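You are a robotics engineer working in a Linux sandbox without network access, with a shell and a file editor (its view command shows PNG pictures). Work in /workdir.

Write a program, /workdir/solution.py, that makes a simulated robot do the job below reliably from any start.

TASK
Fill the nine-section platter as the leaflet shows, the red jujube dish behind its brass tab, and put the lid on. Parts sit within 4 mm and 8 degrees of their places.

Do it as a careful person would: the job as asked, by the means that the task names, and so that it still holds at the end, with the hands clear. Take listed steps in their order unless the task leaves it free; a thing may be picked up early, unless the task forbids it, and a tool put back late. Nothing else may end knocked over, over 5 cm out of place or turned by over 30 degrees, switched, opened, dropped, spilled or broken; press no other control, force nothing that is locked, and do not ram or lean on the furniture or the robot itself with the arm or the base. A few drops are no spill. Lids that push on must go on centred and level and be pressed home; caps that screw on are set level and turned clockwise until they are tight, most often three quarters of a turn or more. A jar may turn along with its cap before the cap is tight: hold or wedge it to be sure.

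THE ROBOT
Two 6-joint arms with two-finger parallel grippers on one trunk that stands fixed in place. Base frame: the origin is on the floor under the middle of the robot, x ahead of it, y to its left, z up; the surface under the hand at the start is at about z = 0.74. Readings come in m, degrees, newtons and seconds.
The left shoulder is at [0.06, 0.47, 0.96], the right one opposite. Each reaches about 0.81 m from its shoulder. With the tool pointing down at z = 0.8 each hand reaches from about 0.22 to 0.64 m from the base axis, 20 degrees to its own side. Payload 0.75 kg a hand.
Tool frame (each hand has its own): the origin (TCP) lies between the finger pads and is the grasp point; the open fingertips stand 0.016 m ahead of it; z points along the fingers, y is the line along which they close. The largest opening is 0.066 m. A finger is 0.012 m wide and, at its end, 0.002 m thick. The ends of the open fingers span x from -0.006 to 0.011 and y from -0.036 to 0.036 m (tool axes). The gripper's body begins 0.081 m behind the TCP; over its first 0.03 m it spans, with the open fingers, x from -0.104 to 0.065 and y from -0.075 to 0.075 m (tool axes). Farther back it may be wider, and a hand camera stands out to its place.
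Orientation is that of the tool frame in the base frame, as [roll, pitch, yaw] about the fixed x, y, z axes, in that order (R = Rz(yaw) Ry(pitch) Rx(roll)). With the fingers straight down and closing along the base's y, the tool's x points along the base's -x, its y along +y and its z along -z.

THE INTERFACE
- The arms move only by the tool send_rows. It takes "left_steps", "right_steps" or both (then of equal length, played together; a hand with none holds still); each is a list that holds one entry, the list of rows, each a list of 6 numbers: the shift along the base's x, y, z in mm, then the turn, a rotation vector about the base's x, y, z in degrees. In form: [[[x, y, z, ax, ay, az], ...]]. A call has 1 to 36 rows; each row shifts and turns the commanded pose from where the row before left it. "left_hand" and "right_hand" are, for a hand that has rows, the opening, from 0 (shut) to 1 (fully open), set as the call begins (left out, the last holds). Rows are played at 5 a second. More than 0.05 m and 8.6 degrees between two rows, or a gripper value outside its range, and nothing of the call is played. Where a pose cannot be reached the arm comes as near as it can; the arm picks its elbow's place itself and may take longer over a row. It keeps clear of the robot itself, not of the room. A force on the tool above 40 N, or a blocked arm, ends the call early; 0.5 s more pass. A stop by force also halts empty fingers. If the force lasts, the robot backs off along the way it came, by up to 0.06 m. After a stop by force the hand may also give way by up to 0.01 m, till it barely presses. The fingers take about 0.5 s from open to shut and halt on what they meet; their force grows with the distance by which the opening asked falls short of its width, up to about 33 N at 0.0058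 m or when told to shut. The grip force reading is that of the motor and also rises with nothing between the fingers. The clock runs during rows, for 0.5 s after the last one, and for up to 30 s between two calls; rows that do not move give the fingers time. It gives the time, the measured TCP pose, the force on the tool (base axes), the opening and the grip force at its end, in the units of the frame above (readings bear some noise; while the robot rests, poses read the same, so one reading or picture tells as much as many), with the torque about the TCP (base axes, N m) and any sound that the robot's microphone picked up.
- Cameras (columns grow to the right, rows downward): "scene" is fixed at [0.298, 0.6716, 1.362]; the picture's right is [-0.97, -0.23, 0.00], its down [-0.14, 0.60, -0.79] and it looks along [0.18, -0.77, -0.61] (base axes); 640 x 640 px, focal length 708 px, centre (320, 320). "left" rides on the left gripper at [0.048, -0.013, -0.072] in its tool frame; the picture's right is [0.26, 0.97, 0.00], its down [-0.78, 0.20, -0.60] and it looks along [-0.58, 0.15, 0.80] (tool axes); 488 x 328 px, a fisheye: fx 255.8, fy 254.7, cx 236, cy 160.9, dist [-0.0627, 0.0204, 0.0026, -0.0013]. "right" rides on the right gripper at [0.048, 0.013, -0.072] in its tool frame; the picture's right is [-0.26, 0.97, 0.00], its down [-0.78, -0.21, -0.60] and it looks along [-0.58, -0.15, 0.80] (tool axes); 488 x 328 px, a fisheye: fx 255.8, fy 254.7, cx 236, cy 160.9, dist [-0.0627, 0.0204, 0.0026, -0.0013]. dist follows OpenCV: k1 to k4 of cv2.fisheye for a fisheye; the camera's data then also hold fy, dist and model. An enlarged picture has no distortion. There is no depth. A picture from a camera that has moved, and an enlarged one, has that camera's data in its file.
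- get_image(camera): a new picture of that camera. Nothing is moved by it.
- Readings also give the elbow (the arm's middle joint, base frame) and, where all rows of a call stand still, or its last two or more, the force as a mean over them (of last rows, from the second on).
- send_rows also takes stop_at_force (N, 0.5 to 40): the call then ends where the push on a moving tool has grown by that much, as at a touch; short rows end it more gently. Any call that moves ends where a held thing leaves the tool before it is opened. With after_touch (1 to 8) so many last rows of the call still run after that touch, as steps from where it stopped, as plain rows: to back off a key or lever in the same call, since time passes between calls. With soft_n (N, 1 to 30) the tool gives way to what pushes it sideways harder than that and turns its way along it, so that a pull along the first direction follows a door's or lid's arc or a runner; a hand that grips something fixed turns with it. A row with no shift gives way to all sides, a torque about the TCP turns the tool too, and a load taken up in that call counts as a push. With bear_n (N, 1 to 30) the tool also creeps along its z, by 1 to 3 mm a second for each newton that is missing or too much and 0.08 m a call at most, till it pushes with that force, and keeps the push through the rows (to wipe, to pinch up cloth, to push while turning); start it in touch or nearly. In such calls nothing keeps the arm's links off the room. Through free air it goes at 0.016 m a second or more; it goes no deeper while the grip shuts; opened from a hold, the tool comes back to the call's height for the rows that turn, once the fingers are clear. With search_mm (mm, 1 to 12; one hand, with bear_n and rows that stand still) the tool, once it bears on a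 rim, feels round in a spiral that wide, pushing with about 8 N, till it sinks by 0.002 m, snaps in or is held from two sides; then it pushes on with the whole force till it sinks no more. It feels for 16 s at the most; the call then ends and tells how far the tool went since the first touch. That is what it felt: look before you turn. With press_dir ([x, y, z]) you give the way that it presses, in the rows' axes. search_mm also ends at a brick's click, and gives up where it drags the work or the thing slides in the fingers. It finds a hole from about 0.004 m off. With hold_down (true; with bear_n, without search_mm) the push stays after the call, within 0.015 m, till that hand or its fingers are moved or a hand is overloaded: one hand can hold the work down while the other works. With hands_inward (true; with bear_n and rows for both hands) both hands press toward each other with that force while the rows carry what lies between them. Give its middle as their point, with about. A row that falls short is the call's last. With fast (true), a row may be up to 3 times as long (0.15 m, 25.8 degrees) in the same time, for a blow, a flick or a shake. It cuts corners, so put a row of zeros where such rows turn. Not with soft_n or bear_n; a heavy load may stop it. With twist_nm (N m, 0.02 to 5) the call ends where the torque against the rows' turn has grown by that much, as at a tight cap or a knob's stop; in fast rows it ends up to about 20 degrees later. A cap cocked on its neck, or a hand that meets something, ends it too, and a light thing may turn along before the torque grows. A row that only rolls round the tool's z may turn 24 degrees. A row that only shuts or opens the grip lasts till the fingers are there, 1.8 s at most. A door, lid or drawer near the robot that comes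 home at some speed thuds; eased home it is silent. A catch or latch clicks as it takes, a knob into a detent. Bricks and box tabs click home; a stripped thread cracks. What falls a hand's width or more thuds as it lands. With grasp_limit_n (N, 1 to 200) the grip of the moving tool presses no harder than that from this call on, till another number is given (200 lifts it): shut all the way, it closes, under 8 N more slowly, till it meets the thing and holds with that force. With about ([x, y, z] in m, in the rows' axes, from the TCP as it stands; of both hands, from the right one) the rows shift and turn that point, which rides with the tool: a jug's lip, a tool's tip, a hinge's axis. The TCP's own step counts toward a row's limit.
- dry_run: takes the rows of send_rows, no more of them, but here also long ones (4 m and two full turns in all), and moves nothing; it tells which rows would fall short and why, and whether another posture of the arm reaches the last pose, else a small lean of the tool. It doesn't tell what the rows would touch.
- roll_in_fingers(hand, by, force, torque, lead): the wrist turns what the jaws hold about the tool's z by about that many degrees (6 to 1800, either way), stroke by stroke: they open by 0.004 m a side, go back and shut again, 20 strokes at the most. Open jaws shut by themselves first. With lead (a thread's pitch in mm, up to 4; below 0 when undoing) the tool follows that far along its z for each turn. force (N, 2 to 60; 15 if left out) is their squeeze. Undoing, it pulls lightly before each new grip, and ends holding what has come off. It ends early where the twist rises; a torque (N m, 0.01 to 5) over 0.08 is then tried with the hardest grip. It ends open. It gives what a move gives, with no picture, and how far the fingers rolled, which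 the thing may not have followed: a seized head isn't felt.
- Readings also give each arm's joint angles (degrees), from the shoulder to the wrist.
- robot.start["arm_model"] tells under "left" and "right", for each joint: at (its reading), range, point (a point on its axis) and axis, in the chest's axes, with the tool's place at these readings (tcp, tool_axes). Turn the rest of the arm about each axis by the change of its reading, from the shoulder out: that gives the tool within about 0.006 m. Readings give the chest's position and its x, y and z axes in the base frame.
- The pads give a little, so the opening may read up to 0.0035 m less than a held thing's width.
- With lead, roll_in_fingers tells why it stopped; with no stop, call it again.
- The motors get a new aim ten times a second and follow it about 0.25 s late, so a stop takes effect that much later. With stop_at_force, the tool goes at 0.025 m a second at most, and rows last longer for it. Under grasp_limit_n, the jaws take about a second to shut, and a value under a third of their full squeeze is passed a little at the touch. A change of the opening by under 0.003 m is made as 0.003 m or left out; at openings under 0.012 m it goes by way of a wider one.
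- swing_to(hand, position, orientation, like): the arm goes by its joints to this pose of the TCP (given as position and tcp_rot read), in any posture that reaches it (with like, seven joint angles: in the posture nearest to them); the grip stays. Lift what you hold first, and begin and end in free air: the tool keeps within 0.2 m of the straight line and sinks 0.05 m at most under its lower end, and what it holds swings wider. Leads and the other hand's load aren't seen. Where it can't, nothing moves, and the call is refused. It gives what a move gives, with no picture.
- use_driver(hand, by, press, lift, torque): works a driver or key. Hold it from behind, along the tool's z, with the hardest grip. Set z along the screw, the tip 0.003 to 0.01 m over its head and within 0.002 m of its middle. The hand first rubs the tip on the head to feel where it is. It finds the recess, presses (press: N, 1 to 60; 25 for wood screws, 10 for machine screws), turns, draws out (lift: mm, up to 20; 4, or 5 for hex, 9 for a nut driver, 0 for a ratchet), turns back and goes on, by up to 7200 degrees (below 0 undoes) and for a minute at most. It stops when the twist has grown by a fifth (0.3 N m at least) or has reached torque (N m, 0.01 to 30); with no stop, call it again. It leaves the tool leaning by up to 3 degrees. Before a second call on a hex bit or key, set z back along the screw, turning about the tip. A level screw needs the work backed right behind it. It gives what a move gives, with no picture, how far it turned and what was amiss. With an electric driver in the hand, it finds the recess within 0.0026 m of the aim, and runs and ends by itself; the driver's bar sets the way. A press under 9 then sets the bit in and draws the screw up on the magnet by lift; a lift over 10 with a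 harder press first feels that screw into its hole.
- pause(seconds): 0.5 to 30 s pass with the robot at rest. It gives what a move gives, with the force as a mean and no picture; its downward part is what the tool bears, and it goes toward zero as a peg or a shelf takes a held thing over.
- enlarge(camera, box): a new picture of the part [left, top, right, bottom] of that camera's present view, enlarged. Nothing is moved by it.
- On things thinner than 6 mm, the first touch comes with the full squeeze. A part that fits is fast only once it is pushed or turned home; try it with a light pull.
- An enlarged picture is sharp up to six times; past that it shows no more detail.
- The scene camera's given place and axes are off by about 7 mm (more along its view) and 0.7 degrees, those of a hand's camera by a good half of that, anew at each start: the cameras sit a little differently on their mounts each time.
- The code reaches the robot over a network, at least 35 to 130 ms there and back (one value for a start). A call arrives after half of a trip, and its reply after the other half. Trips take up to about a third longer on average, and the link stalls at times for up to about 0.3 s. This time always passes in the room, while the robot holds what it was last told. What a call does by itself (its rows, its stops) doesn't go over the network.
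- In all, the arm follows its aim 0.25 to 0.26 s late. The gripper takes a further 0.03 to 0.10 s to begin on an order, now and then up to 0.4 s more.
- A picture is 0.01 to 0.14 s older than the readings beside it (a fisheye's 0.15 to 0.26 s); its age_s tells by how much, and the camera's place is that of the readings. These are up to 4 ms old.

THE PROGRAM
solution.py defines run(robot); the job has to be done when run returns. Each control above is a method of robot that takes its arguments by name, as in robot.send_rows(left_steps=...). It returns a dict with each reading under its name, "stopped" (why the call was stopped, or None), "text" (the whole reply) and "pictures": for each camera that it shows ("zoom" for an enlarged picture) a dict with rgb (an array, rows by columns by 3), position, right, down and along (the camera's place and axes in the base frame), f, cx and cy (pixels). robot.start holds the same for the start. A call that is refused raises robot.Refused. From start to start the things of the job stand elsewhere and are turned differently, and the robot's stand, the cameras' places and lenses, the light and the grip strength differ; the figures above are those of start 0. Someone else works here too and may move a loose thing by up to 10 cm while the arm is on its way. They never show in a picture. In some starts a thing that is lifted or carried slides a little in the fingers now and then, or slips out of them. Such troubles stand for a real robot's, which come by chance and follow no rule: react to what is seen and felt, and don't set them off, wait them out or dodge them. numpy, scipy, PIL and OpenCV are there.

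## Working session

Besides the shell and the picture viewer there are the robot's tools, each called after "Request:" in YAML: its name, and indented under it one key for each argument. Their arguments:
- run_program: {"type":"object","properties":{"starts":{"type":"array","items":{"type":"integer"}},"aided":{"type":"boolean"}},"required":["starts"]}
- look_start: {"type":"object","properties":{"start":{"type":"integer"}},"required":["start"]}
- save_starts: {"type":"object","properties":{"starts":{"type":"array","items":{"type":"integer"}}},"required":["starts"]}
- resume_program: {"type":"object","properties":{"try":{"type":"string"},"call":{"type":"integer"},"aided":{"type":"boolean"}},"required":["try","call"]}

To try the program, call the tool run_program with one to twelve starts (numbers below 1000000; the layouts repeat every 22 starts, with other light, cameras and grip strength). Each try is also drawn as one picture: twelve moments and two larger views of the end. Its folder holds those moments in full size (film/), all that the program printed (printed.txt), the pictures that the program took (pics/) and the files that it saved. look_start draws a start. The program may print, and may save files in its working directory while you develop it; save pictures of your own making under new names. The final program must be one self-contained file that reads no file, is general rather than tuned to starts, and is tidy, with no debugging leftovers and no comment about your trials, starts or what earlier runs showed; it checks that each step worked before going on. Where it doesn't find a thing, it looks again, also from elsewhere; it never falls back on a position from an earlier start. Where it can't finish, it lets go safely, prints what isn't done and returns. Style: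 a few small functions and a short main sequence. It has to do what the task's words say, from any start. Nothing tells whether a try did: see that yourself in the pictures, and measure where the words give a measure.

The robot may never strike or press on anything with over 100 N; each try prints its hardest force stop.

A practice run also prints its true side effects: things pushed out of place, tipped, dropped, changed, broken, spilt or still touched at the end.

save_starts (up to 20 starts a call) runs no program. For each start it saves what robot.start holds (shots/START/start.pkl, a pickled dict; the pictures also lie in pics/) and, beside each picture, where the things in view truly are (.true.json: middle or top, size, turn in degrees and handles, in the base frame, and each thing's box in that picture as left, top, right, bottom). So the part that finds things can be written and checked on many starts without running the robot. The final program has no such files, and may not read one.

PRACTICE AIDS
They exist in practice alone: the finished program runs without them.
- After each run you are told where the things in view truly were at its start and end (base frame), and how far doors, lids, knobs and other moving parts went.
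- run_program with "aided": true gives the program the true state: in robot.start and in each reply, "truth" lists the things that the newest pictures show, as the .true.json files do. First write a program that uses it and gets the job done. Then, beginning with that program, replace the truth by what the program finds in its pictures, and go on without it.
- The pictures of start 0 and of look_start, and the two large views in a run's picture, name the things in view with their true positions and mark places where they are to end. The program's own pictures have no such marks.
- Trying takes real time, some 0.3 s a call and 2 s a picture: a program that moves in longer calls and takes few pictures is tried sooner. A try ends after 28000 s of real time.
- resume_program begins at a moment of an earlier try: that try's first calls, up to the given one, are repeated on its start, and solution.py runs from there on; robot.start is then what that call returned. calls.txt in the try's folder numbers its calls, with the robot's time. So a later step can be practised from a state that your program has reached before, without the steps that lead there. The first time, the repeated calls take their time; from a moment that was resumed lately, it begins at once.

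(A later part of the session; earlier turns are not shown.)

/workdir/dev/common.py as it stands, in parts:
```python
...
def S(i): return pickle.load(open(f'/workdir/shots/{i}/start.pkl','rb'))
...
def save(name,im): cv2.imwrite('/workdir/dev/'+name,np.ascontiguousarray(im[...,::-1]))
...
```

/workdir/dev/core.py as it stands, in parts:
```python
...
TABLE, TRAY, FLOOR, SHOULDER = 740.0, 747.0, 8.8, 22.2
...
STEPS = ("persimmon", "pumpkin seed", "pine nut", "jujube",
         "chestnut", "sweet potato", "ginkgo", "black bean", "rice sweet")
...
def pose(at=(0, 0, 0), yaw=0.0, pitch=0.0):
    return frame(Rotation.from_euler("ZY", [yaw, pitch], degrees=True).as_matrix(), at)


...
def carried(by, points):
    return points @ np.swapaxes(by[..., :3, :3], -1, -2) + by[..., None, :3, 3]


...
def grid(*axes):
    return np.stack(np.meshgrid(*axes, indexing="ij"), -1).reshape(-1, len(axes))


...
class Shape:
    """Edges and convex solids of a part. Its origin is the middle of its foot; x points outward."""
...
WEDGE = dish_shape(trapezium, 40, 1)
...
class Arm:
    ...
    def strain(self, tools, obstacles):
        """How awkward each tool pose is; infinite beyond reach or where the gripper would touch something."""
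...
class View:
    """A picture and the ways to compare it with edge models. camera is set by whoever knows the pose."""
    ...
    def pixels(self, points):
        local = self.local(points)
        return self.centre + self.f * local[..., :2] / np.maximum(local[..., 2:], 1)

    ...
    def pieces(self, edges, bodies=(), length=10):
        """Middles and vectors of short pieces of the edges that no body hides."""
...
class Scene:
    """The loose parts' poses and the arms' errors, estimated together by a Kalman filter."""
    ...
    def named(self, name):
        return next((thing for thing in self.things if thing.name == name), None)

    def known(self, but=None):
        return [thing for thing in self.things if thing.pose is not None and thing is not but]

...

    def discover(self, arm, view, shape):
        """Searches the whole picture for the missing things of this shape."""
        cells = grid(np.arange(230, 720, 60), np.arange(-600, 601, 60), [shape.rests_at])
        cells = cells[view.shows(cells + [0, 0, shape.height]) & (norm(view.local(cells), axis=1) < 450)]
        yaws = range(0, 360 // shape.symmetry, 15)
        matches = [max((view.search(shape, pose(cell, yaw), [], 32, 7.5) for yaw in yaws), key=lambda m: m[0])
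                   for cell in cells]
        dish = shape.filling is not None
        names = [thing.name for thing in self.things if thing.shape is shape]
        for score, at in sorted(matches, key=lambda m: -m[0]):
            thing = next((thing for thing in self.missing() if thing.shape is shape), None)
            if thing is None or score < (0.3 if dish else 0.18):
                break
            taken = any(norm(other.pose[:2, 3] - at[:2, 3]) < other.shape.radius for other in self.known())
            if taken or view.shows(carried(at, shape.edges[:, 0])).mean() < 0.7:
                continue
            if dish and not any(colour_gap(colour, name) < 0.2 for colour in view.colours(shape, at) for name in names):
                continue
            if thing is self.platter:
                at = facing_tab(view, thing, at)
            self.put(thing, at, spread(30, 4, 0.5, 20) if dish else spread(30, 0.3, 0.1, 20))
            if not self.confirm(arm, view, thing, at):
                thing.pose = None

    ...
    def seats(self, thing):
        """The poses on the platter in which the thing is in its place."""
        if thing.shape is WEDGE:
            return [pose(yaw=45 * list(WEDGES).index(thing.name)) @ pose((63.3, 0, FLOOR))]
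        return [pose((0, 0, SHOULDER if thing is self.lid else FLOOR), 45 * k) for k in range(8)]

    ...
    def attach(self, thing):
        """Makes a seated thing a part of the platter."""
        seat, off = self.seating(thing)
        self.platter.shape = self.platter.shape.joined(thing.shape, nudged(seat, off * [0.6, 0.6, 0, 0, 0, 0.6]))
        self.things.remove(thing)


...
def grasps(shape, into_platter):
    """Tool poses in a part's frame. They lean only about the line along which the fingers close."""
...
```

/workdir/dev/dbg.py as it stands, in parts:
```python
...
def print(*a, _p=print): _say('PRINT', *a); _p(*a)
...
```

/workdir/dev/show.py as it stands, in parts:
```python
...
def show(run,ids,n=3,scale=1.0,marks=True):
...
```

Request:
run_program:
  starts: [2,3,4,6,10,14]
  aided: true

```text
start 2: the program ran to its end; ended at 738 s after 351 calls; force stops 0; side effects: none; picture: runs/011_start2/film.png
truly, at the start (base frame, m): eight-sided platter middle [0.523, -0.088, 0.757], turned -90.0 degrees; jujube dish middle [0.516, 0.105, 0.767], turned -89.0 degrees; pine nut dish middle [0.51, -0.273, 0.767], turned -93.0 degrees; pumpkin seed dish middle [0.426, 0.219, 0.767], turned -90.0 degrees; persimmon dish middle [0.416, -0.274, 0.767], turned -86.0 degrees; black bean dish middle [0.614, 0.212, 0.767], turned -96.0 degrees; ginkgo dish middle [0.422, 0.109, 0.767], turned -90.0 degrees; sweet potato dish middle [0.604, -0.271, 0.767], turned -86.0 degrees; chestnut dish middle [0.52, 0.215, 0.767], turned -96.0 degrees; rice sweet dish middle [0.61, 0.102, 0.775], turned -90.0 degrees; platter lid middle [0.516, -0.467, 0.779], turned -92.0 degrees; wide dish tray middle [0.518, 0.16, 0.745], turned -92.0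 degrees; slim dish tray middle [0.51, -0.273, 0.745], turned -89.0 degrees
truly, at the end (base frame, m): eight-sided platter middle [0.53, -0.089, 0.757], turned -91.0 degrees; jujube dish middle [0.474, -0.088, 0.769], turned -91.0 degrees; pine nut dish middle [0.493, -0.134, 0.769], turned -46.0 degrees; pumpkin seed dish middle [0.537, -0.153, 0.769], turned -1.0 degrees; persimmon dish middle [0.582, -0.135, 0.769], turned 44.0 degrees; black bean dish middle [0.6, -0.09, 0.769], turned 90.0 degrees; ginkgo dish middle [0.582, -0.045, 0.769], turned 134.0 degrees; rice sweet dish middle [0.537, -0.089, 0.777], turned -91.0 degrees; platter lid middle [0.539, -0.089, 0.801], turned 89.0 degrees; slim dish tray middle [0.51, -0.273, 0.745], turned -89.0 degrees; wide dish tray middle [0.518, 0.16, 0.745], turned -92.0 degrees
Trying again: the persimmon is not where it should be.
calls 351 pics 109 cpu 117

start 3: the program ran to its end; ended at 203 s after 95 calls; force stops 0; side effects: none; picture: runs/011_start3/film.png
truly, at the start (base frame, m): eight-sided platter middle [0.531, -0.037, 0.757], turned -86.0 degrees; jujube dish middle [0.525, 0.16, 0.767], turned -87.0 degrees; pine nut dish middle [0.535, -0.242, 0.767], turned -92.0 degrees; pumpkin seed dish middle [0.431, 0.27, 0.767], turned -88.0 degrees; persimmon dish middle [0.441, -0.246, 0.767], turned -85.0 degrees; black bean dish middle [0.636, 0.278, 0.767], turned -50.0 degrees; ginkgo dish middle [0.431, 0.16, 0.767], turned -88.0 degrees; sweet potato dish middle [0.613, -0.222, 0.767], turned 82.0 degrees; chestnut dish middle [0.525, 0.27, 0.767], turned -94.0 degrees; rice sweet dish middle [0.619, 0.16, 0.775], turned -88.0 degrees; platter lid middle [0.52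, -0.425, 0.779], turned -90.0 degrees; slim dish tray middle [0.535, -0.242, 0.745], turned -88.0 degrees; wide dish tray middle [0.525, 0.215, 0.745], turned -90.0 degrees
truly, at the end (base frame, m): eight-sided platter middle [0.352, -0.057, 0.757], turned -83.0 degrees; jujube dish middle [0.525, 0.16, 0.767], turned -87.0 degrees; pine nut dish middle [0.535, -0.242, 0.767], turned -92.0 degrees; pumpkin seed dish middle [0.431, 0.27, 0.767], turned -88.0 degrees; persimmon dish middle [0.409, -0.095, 0.769], turned 52.0 degrees; black bean dish middle [0.636, 0.278, 0.767], turned -50.0 degrees; ginkgo dish middle [0.431, 0.16, 0.767], turned -88.0 degrees; sweet potato dish middle [0.613, -0.222, 0.767], turned 82.0 degrees; chestnut dish middle [0.525, 0.27, 0.767], turned -94.0 degrees; rice sweet dish middle [0.619, 0.16, 0.775], turned -88.0 degrees; platter lid middle [0.52, -0.425, 0.779], turned -90.0 degrees; slim dish tray middle [0.535, -0.242, 0.745], turned -88.0 degrees; wide dish tray middle [0.525, 0.215, 0.745], turned -90.0 degrees
Trying again: the platter is not where it should be.
Trying again: no way to reach the pumpkin seed.
Trying again: no way to reach the pumpkin seed.
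Trying again: no way to reach the pumpkin seed.
Trying again: no way to reach the pumpkin seed.
Trying again: no way to reach the pumpkin seed.
Trying again: no way to reach the pumpkin seed.
Trying again: no way to reach the pumpkin seed.
Trying again: no way to reach the pumpkin seed.
Given up: too many tries. Not in place: platter, lid, rice sweet, pine nut, chestnut, black bean, sweet potato, pumpkin seed, jujube, ginkgo
calls 95 pics 21 cpu 35

start 4: the program ran to its end; ended at 772 s after 360 calls; force stops 0; side effects: none; picture: runs/011_start4/film.png
truly, at the start (base frame, m): eight-sided platter middle [0.533, -0.051, 0.757], turned -90.0 degrees; jujube dish middle [0.529, 0.161, 0.767], turned -82.0 degrees; pine nut dish middle [0.525, -0.23, 0.767], turned -94.0 degrees; pumpkin seed dish middle [0.426, 0.263, 0.767], turned -83.0 degrees; persimmon dish middle [0.431, -0.23, 0.767], turned -87.0 degrees; black bean dish middle [0.613, 0.279, 0.767], turned -89.0 degrees; ginkgo dish middle [0.435, 0.153, 0.767], turned -83.0 degrees; sweet potato dish middle [0.628, -0.256, 0.767], turned -116.0 degrees; chestnut dish middle [0.52, 0.271, 0.767], turned -89.0 degrees; rice sweet dish middle [0.623, 0.169, 0.775], turned -83.0 degrees; platter lid middle [0.52, -0.425, 0.779], turned -90.0 degrees; wide dish tray middle [0.524, 0.216, 0.745], turned -85.0 degrees; slim dish tray middle [0.525, -0.23, 0.745], turned -90.0 degrees
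truly, at the end (base frame, m): eight-sided platter middle [0.538, -0.052, 0.757], turned -90.0 degrees; jujube dish middle [0.482, -0.052, 0.769], turned -90.0 degrees; pumpkin seed dish middle [0.545, -0.115, 0.769], turned 0.0 degrees; persimmon dish middle [0.59, -0.096, 0.769], turned 45.0 degrees; black bean dish middle [0.608, -0.052, 0.769], turned 90.0 degrees; ginkgo dish middle [0.59, -0.007, 0.769], turned 135.0 degrees; sweet potato dish middle [0.545, 0.011, 0.769], turned -180.0 degrees; chestnut dish middle [0.5, -0.008, 0.769], turned -135.0 degrees; rice sweet dish middle [0.545, -0.052, 0.777], turned -90.0 degrees; platter lid middle [0.547, -0.052, 0.801], turned 90.0 degrees; wide dish tray middle [0.524, 0.216, 0.745], turned -85.0 degrees; slim dish tray middle [0.525, -0.23, 0.745], turned -90.0 degrees
Trying again: the right arm stopped: stopped in row 6 (right hand): the held thing left the tool; the commanded pose is now the measured one.
Trying again: the pumpkin seed is not where it should be.
calls 360 pics 110 cpu 122

start 6: the program ran to its end; ended at 811 s after 382 calls; force stops 0; side effects: none; picture: runs/011_start6/film.png
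truly, at the start (base frame, m): eight-sided platter middle [0.563, -0.099, 0.757], turned -89.0 degrees; jujube dish middle [0.565, 0.107, 0.767], turned -91.0 degrees; pine nut dish middle [0.575, -0.28, 0.767], turned -94.0 degrees; pumpkin seed dish middle [0.481, 0.22, 0.767], turned -88.0 degrees; persimmon dish middle [0.481, -0.28, 0.767], turned -87.0 degrees; black bean dish middle [0.669, 0.22, 0.767], turned -94.0 degrees; ginkgo dish middle [0.479, 0.097, 0.767], turned 79.0 degrees; sweet potato dish middle [0.669, -0.28, 0.767], turned -87.0 degrees; chestnut dish middle [0.575, 0.22, 0.767], turned -94.0 degrees; rice sweet dish middle [0.669, 0.11, 0.775], turned -88.0 degrees; platter lid middle [0.567, -0.476, 0.779], turned -84.0 degrees; slim dish tray middle [0.575, -0.28, 0.745], turned -90.0 degrees; wide dish tray middle [0.575, 0.165, 0.745], turned -90.0 degrees
truly, at the end (base frame, m): eight-sided platter middle [0.57, -0.1, 0.757], turned -87.0 degrees; jujube dish middle [0.515, -0.103, 0.769], turned -87.0 degrees; pumpkin seed dish middle [0.58, -0.163, 0.769], turned 3.0 degrees; persimmon dish middle [0.624, -0.142, 0.769], turned 48.0 degrees; black bean dish middle [0.64, -0.096, 0.769], turned 93.0 degrees; ginkgo dish middle [0.619, -0.052, 0.769], turned 138.0 degrees; chestnut dish middle [0.529, -0.057, 0.769], turned -132.0 degrees; rice sweet dish middle [0.577, -0.1, 0.777], turned -131.0 degrees; platter lid middle [0.579, -0.1, 0.801], turned 93.0 degrees; slim dish tray middle [0.575, -0.28, 0.745], turned -90.0 degrees; wide dish tray middle [0.575, 0.165, 0.745], turned -90.0 degrees
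calls 382 pics 116 cpu 128

start 10: the program ran to its end; ended at 784 s after 361 calls; force stops 0; side effects: none; picture: runs/011_start10/film.png
truly, at the start (base frame, m): eight-sided platter middle [0.51, -0.04, 0.757], turned -90.0 degrees; jujube dish middle [0.523, 0.155, 0.767], turned -88.0 degrees; pine nut dish middle [0.496, -0.222, 0.767], turned -95.0 degrees; pumpkin seed dish middle [0.431, 0.267, 0.767], turned -89.0 degrees; persimmon dish middle [0.402, -0.22, 0.767], turned -88.0 degrees; black bean dish middle [0.619, 0.264, 0.767], turned -95.0 degrees; ginkgo dish middle [0.429, 0.157, 0.767], turned -89.0 degrees; sweet potato dish middle [0.606, -0.214, 0.767], turned -144.0 degrees; chestnut dish middle [0.525, 0.265, 0.767], turned -95.0 degrees; rice sweet dish middle [0.617, 0.154, 0.775], turned -89.0 degrees; platter lid middle [0.506, -0.42, 0.779], turned -80.0 degrees; slim dish tray middle [0.497, -0.222, 0.745], turned -91.0 degrees; wide dish tray middle [0.524, 0.21, 0.745], turned -91.0 degrees
truly, at the end (base frame, m): eight-sided platter middle [0.438, -0.036, 0.757], turned -90.0 degrees; jujube dish middle [0.382, -0.035, 0.769], turned -90.0 degrees; pine nut dish middle [0.4, -0.08, 0.769], turned -45.0 degrees; pumpkin seed dish middle [0.445, -0.099, 0.769], turned 0.0 degrees; persimmon dish middle [0.49, -0.081, 0.769], turned 44.0 degrees; black bean dish middle [0.508, -0.036, 0.769], turned 90.0 degrees; ginkgo dish middle [0.49, 0.01, 0.769], turned 135.0 degrees; chestnut dish middle [0.4, 0.009, 0.769], turned -135.0 degrees; rice sweet dish middle [0.445, -0.036, 0.777], turned -45.0 degrees; platter lid middle [0.447, -0.036, 0.801], turned 90.0 degrees; slim dish tray middle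 [0.496, -0.222, 0.745], turned -91.0 degrees; wide dish tray middle [0.524, 0.21, 0.745], turned -91.0 degrees
Trying again: the platter is not where it should be.
Trying again: the left arm stopped: stopped in row 6 (left hand): the held thing left the tool; the commanded pose is now the measured one.
calls 361 pics 116 cpu 131

start 14: the program ran to its end; ended at 395 s after 185 calls; force stops 0; side effects: none; picture: runs/011_start14/film.png
truly, at the start (base frame, m): eight-sided platter middle [0.568, 0.007, 0.757], turned -91.0 degrees; jujube dish middle [0.585, 0.204, 0.767], turned -84.0 degrees; pine nut dish middle [0.579, -0.175, 0.767], turned -93.0 degrees; pumpkin seed dish middle [0.486, 0.309, 0.767], turned -85.0 degrees; persimmon dish middle [0.485, -0.176, 0.767], turned -86.0 degrees; black bean dish middle [0.674, 0.318, 0.767], turned -91.0 degrees; ginkgo dish middle [0.491, 0.199, 0.767], turned -85.0 degrees; sweet potato dish middle [0.673, -0.174, 0.767], turned -86.0 degrees; chestnut dish middle [0.58, 0.314, 0.767], turned -91.0 degrees; rice sweet dish middle [0.679, 0.208, 0.775], turned -85.0 degrees; platter lid middle [0.599, -0.369, 0.779], turned -86.0 degrees; slim dish tray middle [0.579, -0.175, 0.745], turned -89.0 degrees
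truly, at the end (base frame, m): eight-sided platter middle [0.357, 0.016, 0.757], turned -94.0 degrees; jujube dish middle [0.301, 0.021, 0.769], turned -94.0 degrees; pine nut dish middle [0.316, -0.025, 0.769], turned -49.0 degrees; pumpkin seed dish middle [0.36, -0.047, 0.769], turned -5.0 degrees; persimmon dish middle [0.406, -0.032, 0.769], turned 41.0 degrees; black bean dish middle [0.674, 0.318, 0.767], turned -91.0 degrees; ginkgo dish middle [0.491, 0.199, 0.767], turned -85.0 degrees; sweet potato dish middle [0.673, -0.174, 0.767], turned -86.0 degrees; chestnut dish middle [0.58, 0.314, 0.767], turned -91.0 degrees; rice sweet dish middle [0.679, 0.208, 0.775], turned -85.0 degrees; platter lid middle [0.599, -0.369, 0.779], turned -86.0 degrees; wide dish tray middle [0.583, 0.259, 0.745], turned -87.0 degrees; slim dish tray middle [0.579, -0.175, 0.745], turned -89.0 degrees
Trying again: the platter is not where it should be.
Trying again: the left arm stopped: stopped in row 7 (left hand): the held thing left the tool; the commanded pose is now the measured one.
Trying again: no way to reach the chestnut.
Trying again: no way to reach the chestnut.
Trying again: no way to reach the chestnut.
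Trying again: no way to reach the chestnut.
Trying again: no way to reach the chestnut.
Trying again: no way to reach the chestnut.
Trying again: no way to reach the chestnut.
Trying again: no way to reach the chestnut.
Given up: too many tries. Not in place: platter, lid, rice sweet, sweet potato, chestnut, ginkgo, black bean
calls 185 pics 49 cpu 62
```

```bash
cd /workdir/dev; python summ.py 010; python summ.py 011
```

```text
010_start8 calls 355 reseat 0 F23 truth 10 ok
011_start2 calls 351 reseat 0 F19 truth 10 ok
    [37 p11] PRINT Trying again: the persimmon is not where it should be.
011_start3 calls 95 reseat 0 F17 truth 10 BAD {'jujube': [319.0, -2.0, 0.0], 'pine nut': [254.0, -2.0, 0.0], 'pumpkin s': [394.0, -2.0, 0.0], 'black bea': [390.0, -2.0, 0.0], 'ginkgo': [169.0, -2.0, 0.0], 'sweet pot': [347.0, -2.0, 0.0], 'chestnut': [359.0, -2.0, 0.0], 'rice swee': [337.0, -2.0, 0.0], 'platter l': [402.0, -22.0, 0.0]}
    [20 p8] PRINT Trying again: the platter is not where it should be.
    [61 p20] PRINT Trying again: no way to reach the pumpkin seed.
    [65 p20] PRINT Trying again: no way to reach the pumpkin seed.
    [69 p20] PRINT Trying again: no way to reach the pumpkin seed.
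    [73 p20] PRINT Trying again: no way to reach the pumpkin seed.
    [77 p20] PRINT Trying again: no way to reach the pumpkin seed.
011_start4 calls 360 reseat 0 F23 truth 10 ok
    [39 p11] STOPPED stopped in row 6 (right hand): the held thing left the tool; the commanded pos
    [39 p11] PRINT Trying again: the right arm stopped: stopped in row 6 (right hand): the held thi
    [74 p22] PRINT Trying again: the pumpkin seed is not where it should be.
011_start6 calls 382 reseat 1 F24 truth 10 ok
011_start10 calls 361 reseat 0 F22 truth 10 ok
    [23 p9] PRINT Trying again: the platter is not where it should be.
    [174 p58] STOPPED stopped in row 6 (left hand): the held thing left the tool; the commanded pos
    [174 p58] PRINT Trying again: the left arm stopped: stopped in row 6 (left hand): the held thin
011_start14 calls 185 reseat 0 F17 truth 10 BAD {'black bea': [393.0, -2.0, 0.0], 'ginkgo': [162.0, -2.0, 0.0], 'sweet pot': [395.0, -2.0, 0.0], 'chestnut': [359.0, -2.0, 0.0], 'rice swee': [368.0, -2.0, 0.0], 'platter l': [450.0, -22.0, 0.0]}
    [23 p9] PRINT Trying again: the platter is not where it should be.
    [119 p39] STOPPED stopped in row 7 (left hand): the held thing left the tool; the commanded pos
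    [119 p39] PRINT Trying again: the left arm stopped: stopped in row 7 (left hand): the held thin
    [151 p48] PRINT Trying again: no way to reach the chestnut.
    [155 p48] PRINT Trying again: no way to reach the chestnut.
    [159 p48] PRINT Trying again: no way to reach the chestnut.
```

```bash
cd /workdir/dev; cat > t28.py <<'E'
from common import S
from core import *
import sys
class R: start=S(0)
def costs(x,y,yaw):
    sc=Scene(R); sc.platter.pose=pose((x,y,740),yaw); out=[]
    for n in STEPS+('lid',):
        t=sc.named(n); seats=np.array(sc.seats(t)); g=grasps(t.shape,True)
        out.append(min(a.strain(sc.platter.pose@seats[:,None]@g,[sc.platter]).min() for a in sc.arms))
        t.pose=sc.platter.pose@seats[0]; sc.attach(t)
    return np.array(out)
for x in (360,380,400,420):
    row=[]
    for y in (-140,-100,-60,-20,20,60):
        c=np.array([costs(x,y,180+w) for w in (-10,-3,3,10)]).max(0); k=c.argmax(); row.append(f'{(STEPS+("lid",))[k][:4]}{c[k]:4.1f}')
    print(x,*row,sep='  ')
E
python t28.py
```

```text
360  pump 2.0  pump 2.0  gink 2.3  blac 2.2  blac 2.2  pump 2.0
380  pump 2.0  pump 2.0  gink 2.6  blac 2.5  blac 2.5  pump 2.2
400  pump 2.0  gink 2.2  gink 3.0  blac 2.9  blac 2.8  blac 2.2
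420  pump 2.0  gink 3.0  gink 3.1  blac 3.3  blac 3.3  blac 2.6
```

```bash
cd /workdir/dev; cat > t29.py <<'E'
from core import *
import pickle,re
np.set_printoptions(precision=1,suppress=True,linewidth=200)
for run,name in (('011_start3','pumpkin seed'),('011_start14','chestnut')):
    s,C,sh=pickle.load(open(f'../runs/{run}/log.pkl','rb'))
    class R: start=s
    sc=Scene(R); P={n:T for n,T,_ in sh[-1][2]}; sc.things=[t for t in sc.things if t.name in P]
    for t in sc.things: t.pose=P[t.name]
    sc.platter.shape=Shape(sh[-1][3],sh[-1][4],1,TABLE)
    l=[l for l in open(f'../runs/{run}/log.txt') if 'SURVEY' in l][-1]; off=[np.array(x.split(),float) for x in re.findall(r'\[([^\]]*)\]',l)[-2:]]
    for a,o in zip(sc.arms,off): a.offsets=np.radians(o)
    t=sc.named(name); print(run,t.pose[:3,3],np.degrees(np.arctan2(t.pose[1,0],t.pose[0,0])),sc.platter.pose[:3,3],off)
    g=grasps(WEDGE,True); O=sc.known(t)
    for a in sc.arms: print(a.side,'pick',a.strain(t.pose@grasps(WEDGE,False),O).reshape(4,-1).min(1),'seat',a.strain(sc.platter.pose@sc.seats(t)[0]@g,O))
E
python t29.py; grep -E "PLAN|SURVEY" ../runs/011_start14/log.txt | cut -c1-100 | tail -5
```

```text
011_start3 [ 756.8 -238.1  746.6] 5.497189883040746 [359.  -59.7 739.9] [array([-0.3,  0.4, -0.6, -0.6,  2.3, -0.4]), array([-0.6,  0.1, -0.3,  0. , -1. , -7.9])]
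right pick [inf inf inf inf] seat [1.4 1.9 1.3 2.5 1.5 3.  2.  3.6 4.1 4.6 1.4 1.3 1.9 1.4 2.5 1.9 inf 2.5 3.2 4.5]
left pick [inf inf inf inf] seat [inf inf inf inf inf inf inf inf inf inf inf inf inf inf inf inf inf inf inf inf]
011_start14 [ 606.5 -283.3  744.8] -152.7315784433997 [359.3  11.8 740.3] [array([ 1.5,  0.2, -0.1, -4.8,  1.2, -2.4]), array([ 0.9,  0. , -0.3, -3.3,  1.7, -0.8])]
right pick [inf inf inf inf] seat [4.  inf 3.7 inf inf inf inf inf inf inf inf 2.2 inf 2.5 inf 3.  inf 3.9 5.  6.7]
left pick [inf inf inf inf] seat [2.  2.2 3.5 2.5 inf 3.  inf 3.7 4.5 5.7 2.  2.2 2.2 2.5 2.5 3.  3.2 3.8 4.5 5.8]
[64 p21] PLAN pumpkin seed left at [480.9 307.4 745.3] turn -90 lean -17 seat
[88 p29] PLAN pine nut right at [ 573.9 -178.3  747.5] turn 90 lean -10 seat
[111 p37] PLAN jujube left at [580.2 199.4 745.8] turn -90 lean -10 seat
[126 p40] SURVEY juju[578.2 201.4 745.2] [ 1.5  0.2 -0.1 -4.8  1.2 -2.4] [ 0.9  0.  -0.3 -3.3  1.7 -
[126 p40] PLAN jujube left at [578.2 201.4 745.2] turn -90 lean -10 seat
```

```bash
cd /workdir/dev; for r in 011_start3 011_start14 011_start2; do grep -E "discover [a-z!]+:" ../runs/$r/log.txt | head -9 | sed 's/discover //; s/missing /m/' | tr '\n' ' '; echo; done; python - <<'E'
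import pickle,numpy as np,show,common,cv2
ims=[]
for run,name in (('011_start3',(757,-238)),('011_start14',(606,-283)),('011_start2',(379,-276))):
    s,C,sh=pickle.load(open(f'../runs/{run}/log.pkl','rb'))
    i=next(x[0] for x in sh if any(np.linalg.norm(T[:2,3]-name)<15 for n,T,_ in x[2]))
    P=[c[2]['pictures']['zoom'] for c in C if c[0]=='enlarge']; S={x[0]:x for x in sh}
    T=next(T for n,T,_ in S[i][2] if np.linalg.norm(T[:2,3]-name)<15); v=show.View(P[i-1]); v.camera=S[i-1][1]
    im=(255*(P[i-1]['rgb']/255.)**.7).astype(np.uint8); X,d=v.pieces(show.carried(T,show.WEDGE.edges),[(show.WEDGE,T)],4)
    for p in v.pixels(X): cv2.circle(im,tuple(p.round().astype(int).tolist()),1,(0,255,255),-1)
    ims.append(im[:330]); print(i-1)
common.save('a.png',common.grid(ims,3))
E
```

```text
[7 p2] plat:1.00/143 m10 [7 p2] juju:1.00/20 pine:1.00/21 pump:0.81/9 pers:0.87/5 !blac:0.73/6 m6 [9 p3] juju:0.95/14 blac:1.00/8 m4 [12 p4] rice:1.00/9 m3 [12 p4] juju:0.95/13 gink:1.00/26 m1 [17 p6] lid:0.99/53 m0 [26 p9] plat:1.00/127 m0 
[7 p2] plat:0.99/121 m10 [7 p2] juju:1.00/15 pine:1.00/8 pump:0.98/23 pers:0.80/5 m6 [9 p3] lid:0.99/39 m5 [12 p4] rice:0.97/9 m4 [12 p4] juju:1.00/20 pump:0.98/16 blac:1.00/8 m1 [20 p7] blac:1.00/9 m0 [29 p10] plat:0.98/117 m0 [126 p40] juju:1.00/15 m0 
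[7 p2] plat:0.93/109 m10 [7 p2] juju:1.00/19 pine:1.00/21 m8 [9 p3] pump:0.95/13 m7 [12 p4] rice:0.97/10 m6 [12 p4] pump:0.99/29 pers:0.93/12 blac:1.00/22 m3 [15 p5] !pers:0.79/7 pers:0.82/7 m2 [17 p6] lid:0.94/43 m1 [20 p7] blac:1.00/10 m0 [43 p12] pers:1.00/15 m0 
3
2
5
```

```bash
cd /workdir/dev; cat build.sh; wc -l p*.py; cat p1_base.py p2_arm.py
```

```text
#!/bin/bash
cd /workdir/dev; cat p1_base.py p2_arm.py p3_view.py p4_scene.py p5_job.py > core.py
if [ "$1" = final ]; then cp core.py ../solution.py; else cat core.py dbg.py > ../solution.py; fi
cd ..; python -c "import solution"
  192 p1_base.py
  145 p2_arm.py
  170 p3_view.py
  208 p4_scene.py
  234 p5_job.py
  949 total
"""Fills the nine-section platter as its leaflet shows and puts the lid on.

The hand cameras find the parts by fitting edge models to their pictures, and the same fits
calibrate the arms. The platter is drawn within reach of both hands, filled, covered and slid back.
Lengths are in mm. Poses are 4 x 4 matrices; a small change of pose is a shift and a rotation vector.
"""
from collections import namedtuple

import cv2
import numpy as np
from numpy.linalg import inv, norm
from scipy.optimize import linear_sum_assignment
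from scipy.spatial import ConvexHull
from scipy.spatial.transform import Rotation

TABLE, TRAY, FLOOR, SHOULDER = 740.0, 747.0, 8.8, 22.2
# The leaflet's wedge dishes, anticlockwise from the tab: log red/green, log blue/green, log brightness.
WEDGES = {
    "jujube": (0.92, -0.13, -1.0), "pine nut": (0.07, -0.28, -0.3), "pumpkin seed": (-0.23, -0.62, -0.7),
    "persimmon": (0.55, -0.66, -0.6), "black bean": (0.03, -0.02, -1.3), "ginkgo": (0.11, -0.98, -0.3),
    "sweet potato": (0.36, 0.44, -0.6), "chestnut": (0.42, -0.38, -1.2)}
COLOURS = {**WEDGES, "rice sweet": (0.25, 0.02, -0.1)}
STEPS = ("persimmon", "pumpkin seed", "pine nut", "jujube",
         "chestnut", "sweet potato", "ginkgo", "black bean", "rice sweet")


class Trouble(Exception):
    """A step did not work out."""


# ---------------------------------------------------------------- geometry

def pose(at=(0, 0, 0), yaw=0.0, pitch=0.0):
    return frame(Rotation.from_euler("ZY", [yaw, pitch], degrees=True).as_matrix(), at)


def frame(axes, at):
    result = np.tile(np.eye(4), np.shape(axes)[:-2] + (1, 1))
    result[..., :3, :3], result[..., :3, 3] = axes, at
    return result


def nudged(start, change):
    return frame(Rotation.from_rotvec(change[3:]).as_matrix() @ start[:3, :3], start[:3, 3] + change[:3])


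def difference(end, start):
    return np.r_[end[:3, 3] - start[:3, 3], Rotation.from_matrix(end[:3, :3] @ start[:3, :3].T).as_rotvec()]


def misfit(goal, tool):
    """How far the tool is off its goal, with little weight on the height."""
    return norm(difference(goal, tool) * [1, 1, 0.4, 25, 25, 35])


def raised(start, height):
    return pose((0, 0, height)) @ start


def carried(by, points):
    return points @ np.swapaxes(by[..., :3, :3], -1, -2) + by[..., None, :3, 3]


def levelled(at, height):
    """The pose stood upright, with the point at this height on its axis left where it is."""
    return pose(at[:3, 3] + height * (at[:3, 2] - [0, 0, 1]), np.degrees(np.arctan2(at[1, 0], at[0, 0])))


def tipped(at, height):
    """The pose, and others tilted in all directions about the point at this height on its axis."""
    return [at] + [at @ pose((0, 0, height), way, tilt) @ pose((0, 0, -height), -way)
                   for tilt in (7, 15) for way in range(0, 360, 60)]


def spread(across, up, tilt, turn):
    return np.r_[across, across, up, np.radians([tilt, tilt, turn])]


def grid(*axes):
    return np.stack(np.meshgrid(*axes, indexing="ij"), -1).reshape(-1, len(axes))


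def span(limit, step):
    return np.linspace(-limit, limit, 2 * int(np.ceil(limit / step)) + 1)


# ---------------------------------------------------------------- the parts

def polygon(apothem, z, sides=8):
    angles = (np.arange(sides) + 0.5) * 2 * np.pi / sides
    radius = apothem / np.cos(np.pi / sides)
    return np.c_[radius * np.cos(angles), radius * np.sin(angles), np.full(sides, z)]


def trapezium(inset, z):
    x, y = 29.4 - inset, 23.5 - inset / np.cos(np.pi / 8)
    flare = x * np.tan(np.pi / 8)
    return np.array([[x, -y - flare, z], [x, y + flare, z], [-x, y - flare, z], [-x, flare - y, z]])


def loops(*rings):
    return [edge for ring in rings for edge in zip(ring, np.roll(ring, -1, 0))]


def solid(*rings):
    return np.unique(ConvexHull(np.vstack(rings)).equations.round(6), axis=0)


class Shape:
    """Edges and convex solids of a part. Its origin is the middle of its foot; x points outward."""

    def __init__(self, edges, solids, symmetry, rests_at, filling=None):
        self.edges, self.solids, self.symmetry, self.rests_at = np.array(edges), solids, symmetry, rests_at
        self.radius = norm(self.edges[..., :2], axis=-1).max()
        self.height = self.edges[..., 2].max()
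        self.filling = filling

    def joined(self, part, at):
        """This shape with a part fixed to it."""
        solids = self.solids + [planes @ inv(at) for planes in part.solids]
        return Shape(np.vstack([self.edges, carried(at, part.edges)]), solids, 1, self.rests_at)


def dish_shape(outline, height, symmetry):
    foot, rim = outline(0, 4.6), outline(0, height)
    filling = np.vstack([(rim + share * (np.roll(rim, 1, 0) - rim)) * [scale, scale, 1]
                         for share, scale in grid(np.arange(0, 1, 0.1), np.linspace(0.2, 0.95, 8))])
    edges = loops(foot, rim, outline(2.2, height)) + list(zip(foot, rim))
    return Shape(edges, [solid(foot, rim)], symmetry, TRAY, filling)


def platter_shape():
    outside = [polygon(104, 0), polygon(104, SHOULDER)]
    lip = [polygon(97.8, SHOULDER), polygon(97.8, 30.5), polygon(95.4, 34), polygon(94.5, 34), polygon(94.3, FLOOR)]
    middle = [polygon(apothem, z) for apothem in (30.1, 32.5) for z in (FLOOR, 18.6)]
    tab = np.array([[104, -21.6, 14.5], [120, -21.6, 14.5], [120, 21.6, 14.5], [104, 21.6, 14.5]])
    edges = loops(*outside, *lip, *middle, tab) + list(zip(*outside))
    solids = [solid(polygon(104, 0), polygon(104, FLOOR)), solid(tab, tab - [0, 0, 2.5])]
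    for k in range(8):
        rib = [carried(pose(yaw=22.5 + 45 * k), grid([35.2, 102], [-1.3, 1.3], [z])) for z in (FLOOR, 18.6)]
        edges += [ring[[side, side + 2]] for ring in rib for side in (0, 1)]
        solids += [solid(*rib)] + [solid(*[ring[[k - 1, k]] for ring in wall])
                                   for wall in (lip, middle, outside + [lip[0], lip[-1]])]
    return Shape(edges, solids, 8, TABLE)


def lid_shape():
    rings = [polygon(104, 0), polygon(104, 45.7), polygon(96.9, 53)]
    knob = polygon(13.7, 78, 16)
    return Shape(loops(*rings, knob) + list(zip(*rings[:2])), [solid(*rings), solid(knob, knob - [0, 0, 12])], 8, TABLE)


WEDGE = dish_shape(trapezium, 40, 1)
RICE = dish_shape(lambda inset, z: polygon(29 - inset, z), 56, 8)
PLATTER, LID = platter_shape(), lid_shape()
FINGER = np.array([[9.7, -1, 13.3], [0.25, -1, 13.3], [9.7, 0.9, 13.3], [15, 12.1, -12.7], [-12.4, 2.3, -22.7],
                   [20, 20, -30], [21, 33, -43], [-19, 4, -50], [-19, 4, -70], [19, 40, -60], [-19, 40, -70]])
GRIPPER = np.vstack([grid([62], [-30, 0, 30], [-63]), grid([-25, 25], [-75, -40, 40, 75], [-81]),
                     grid([-65, -104], [-45, 0, 45], [-81]), grid([-135], [-45, 0, 45], [-120]),
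                     grid([-17, 20], [-53, 53], [-30]), grid([-19, 21], [-66, 66], [-43]), grid([-19, 19], [-73, 73], [-60])])
FINGERTIPS = grid([5], [-36, 36], [13])


def fingers(opening):
    return [(FINGER + [0, opening / 2, 0]) * [1, side, 1] for side in (1, -1)]


def clearance(points, obstacles):
    """The least distance of each set of points from the table, the robot's stand and the obstacles."""
    x, y, z = np.moveaxis(points, -1, 0)
    gaps = [z - TABLE, np.maximum(x - 187, z - 841)]
    for thing in obstacles:
        at, shape = thing.pose[:3, 3], thing.shape
        gaps.append(np.maximum(np.hypot(x - at[0], y - at[1]) - shape.radius, z - at[2] - shape.height))
    return np.min(gaps, (0, -1))


class Thing:
    """A part on the table. Its pose is None while it is not known where it is."""

    def __init__(self, shape, name):
        self.shape, self.name, self.colours = shape, name, []
        self.pose = self.last_pose = None

    def lose(self):
        self.pose, self.last_pose, self.colours = None, self.pose, []

    def correct(self, change):
        if self.pose is not None:
            self.pose = nudged(self.pose, change)


# ---------------------------------------------------------------- an arm

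# Degrees by which each joint trails its command, with the wrist 250 mm and 550 mm from the shoulder.
FRICTION = ((0.1, 0.13), (0.8, 1.35), (0.5, 0.25), (0.3, 0.12), (0.4, 0.15), (0.05, 0.12))


class Arm:
    """Moves in true poses: it allows for the joints' friction and for the errors of their readings."""

    def __init__(self, robot, side):
        self.robot, self.side, self.sign = robot, side, 1 if side == "left" else -1
        model = robot.start["arm_model"][side]
        points = 1000 * (np.array(model["point"] + [model["tcp"]]) + robot.start["chest position"])[[1, 3, 5, 7]]
        self.shoulder, self.links = points[0], norm(np.diff(points, axis=0), axis=1)
        self.offsets, self.drift = np.zeros(6), np.zeros(6)
        self.mount = self.lens = self.held = self.grip = self.taken_at = None
        self.failures = []
        self.read(robot.start)
        self.aim, self.rest, self.slack = self.joints, self.joints, np.zeros(6)

    def read(self, reply):
        turn = Rotation.from_euler("xyz", reply[self.side + "_tcp_rot"], degrees=True)
        self.joints = self.inverse(frame(turn.as_matrix(), 1000 * np.array(reply[self.side + "_position"])))
        self.opening = 1000 * reply[self.side + "_grip_width"]

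    def forward(self, joints):
        waist, upper, elbow = np.moveaxis(joints[..., :3], -1, 0)
        links = [Rotation.from_euler("ZY", np.stack([waist, slope + np.pi / 2], -1)) for slope in (upper, upper + elbow)]
        links.append(links[1] * Rotation.from_euler("ZYZ", joints[..., 3:]))
        at = self.shoulder + sum(link.apply([0, 0, length]) for link, length in zip(links, self.links))
        return frame(links[2].as_matrix(), at)

    def inverse(self, tools):
        upper, fore, hand = self.links
        wrist = tools[..., :3, 3] - hand * tools[..., :3, 2] - self.shoulder
        reach = np.minimum(norm(wrist, axis=-1), upper + fore - 2)
        waist = np.arctan2(wrist[..., 1], wrist[..., 0])
        elbow = np.arccos((reach ** 2 - upper ** 2 - fore ** 2) / (2 * upper * fore))
        slope = (-np.arctan2(wrist[..., 2], norm(wrist[..., :2], axis=-1))
                 - np.arctan2(fore * np.sin(elbow), upper + fore * np.cos(elbow)))
        forearm = Rotation.from_euler("ZY", np.stack([waist, slope + elbow + np.pi / 2], -1))
        turns = (forearm.inv() * Rotation.from_matrix(tools[..., :3, :3])).as_euler("ZYZ")
        return np.concatenate([np.stack([waist, slope, elbow], -1), turns], -1)

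    def tool(self, change=np.zeros(12)):
        return nudged(self.forward(self.joints + self.offsets + change[:6]), self.drift + change[6:])

    def camera(self, change=np.zeros(12)):
        return self.tool(change) @ self.lens

    def correct(self, change):
        self.offsets, self.drift = self.offsets + change[:6], self.drift + change[6:]

    def strain(self, tools, obstacles):
        """How awkward each tool pose is; infinite beyond reach or where the gripper would touch something."""
        flat = tools.reshape(-1, 4, 4)
        _, _, elbow, forearm, wrist, roll = np.degrees(self.inverse(flat) - self.offsets).T
        margins = np.c_[(elbow - 28) / 20, (wrist - 15) / 20, (118 - wrist) / 10,
                        (130 - abs(forearm)) / 40, (168 - abs(roll)) / 25]
        within = margins.min(1) > 0
        body = (clearance(carried(flat[within], GRIPPER), obstacles) - 8) / 20
        tips = clearance(carried(flat[within], FINGERTIPS), obstacles) / 8
        lean = np.degrees(np.arccos(np.clip(-flat[within, 2, 2], -1, 1)))
        lacking = np.maximum(1 - np.c_[margins[within], body, tips.clip(0)], 0)
        cost = np.full(len(flat), np.inf)
        cost[within] = np.where(body > 0, 2 * (lacking ** 2).sum(1) + (lean / 25) ** 2, np.inf)
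        for failure in self.failures:
            cost += 8 * np.exp(-(((flat - failure)[:, :3] / [0.4, 0.4, 0.4, 40]) ** 2).sum((1, 2)))
        return cost.reshape(tools.shape[:-2])

    def friction(self, joints):
        reach = self.links[0] * np.cos(joints[1]) + self.links[1] * np.cos(joints[1] + joints[2])
        return np.radians([np.interp(reach, (250, 550), ends) for ends in FRICTION])

    def line(self, start, goal, pace):
        """Joint angles that take the fingers straight to the goal, about pace mm apart."""
        end = self.inverse(nudged(goal, -self.drift)) - self.offsets
        a, b = self.forward(np.array([start, end]))[:, :3, 3]
        count = int(max(norm(b - a), 4 * np.degrees(abs(end - start).max())) / pace) + 1
        share = np.linspace(0, 1, count + 1)[1:, None]
        tools = self.forward(start + (end - start) * share)
        tools[:, :3, 3] = a + (b - a) * share
        return list(self.inverse(tools))

    def move(self, *goals, pace=24):
        path, rows = [self.rest, self.rest], []
        for goal in goals:
            path += self.line(path[-1], goal, pace)
        for before, now, after in zip(path, path[1:], path[2:] + path[-1:]):
            slack = np.clip(self.slack + (after - now) / np.radians(0.03), -1, 1)
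            aim = self.aim + now - before + self.friction(now) * slack - self.friction(before) * self.slack
            row = difference(self.forward(aim), self.forward(self.aim)) * np.repeat([1, 180 / np.pi], 3)
            parts = int(max(norm(row[:3]) / 48, norm(row[3:]) / 8.4)) + 1
            rows += [(row / parts).tolist()] * parts
            self.aim, self.slack = aim, slack
        if self.send(rows + [[0] * 6] * 2):
            trust = 0.6 if np.ptp(path, axis=0).max() < np.radians(5) else 1  # a short move's miss is partly scatter
            self.rest = path[-1] + trust * (self.joints - path[-1])

    def settle(self, goal, within):
        for _ in range(5):
            before = misfit(goal, self.tool())
            if before < within:
                return
            self.move(goal, pace=6)
            if misfit(goal, self.tool()) > max(0.7 * before, 7):
                self.fail(goal, "does not get there")

    def fail(self, tool, how):
        """Gives up on a tool pose, and makes later plans shun it."""
        self.failures.append(tool)
        raise Trouble(f"the {self.side} hand {how}")

    def travel(self, goal, height):
        """Goes up to the height, across, and down to the goal."""
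        self.move(*[raised(end, max(height - end[2, 3], 0)) for end in (self.tool(), goal)], goal)

    def hand(self, opening):
        self.send([[0] * 6] * 5, **{self.side + "_hand": opening})

    def send(self, rows, **options):
        """Plays the rows; gives whether the arm could follow them all."""
        for first in range(0, len(rows), 36):
            reply = self.robot.send_rows(**{self.side + "_steps": [rows[first:first + 36]]}, **options)
            self.read(reply)
            if reply["stopped"] or "out of reach" in reply["text"]:
                self.aim, self.rest, self.slack = self.joints, self.joints, np.zeros(6)
                if reply["stopped"]:
                    raise Trouble(f"the {self.side} arm stopped: {reply['stopped']}")
                return False
        return True

    def picture(self):
        """A picture from the hand's camera; the first also finds where the camera sits by the fingers."""
        picture = self.robot.enlarge(camera=self.side, box=[72, 0, 400, 328])["pictures"]["zoom"]
        axes = Rotation.from_matrix(np.c_[picture["right"], picture["down"], picture["along"]]).as_matrix()
        told = frame(axes, 1000 * np.array(picture["position"]))
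        view = View(picture)
        if self.mount is None:
            self.mount = inv(self.forward(self.joints)) @ told
            self.lens = view.place_by_fingers(self.mount, self.opening)
        view.hide_fingers(self.lens, self.opening)
        return view
```

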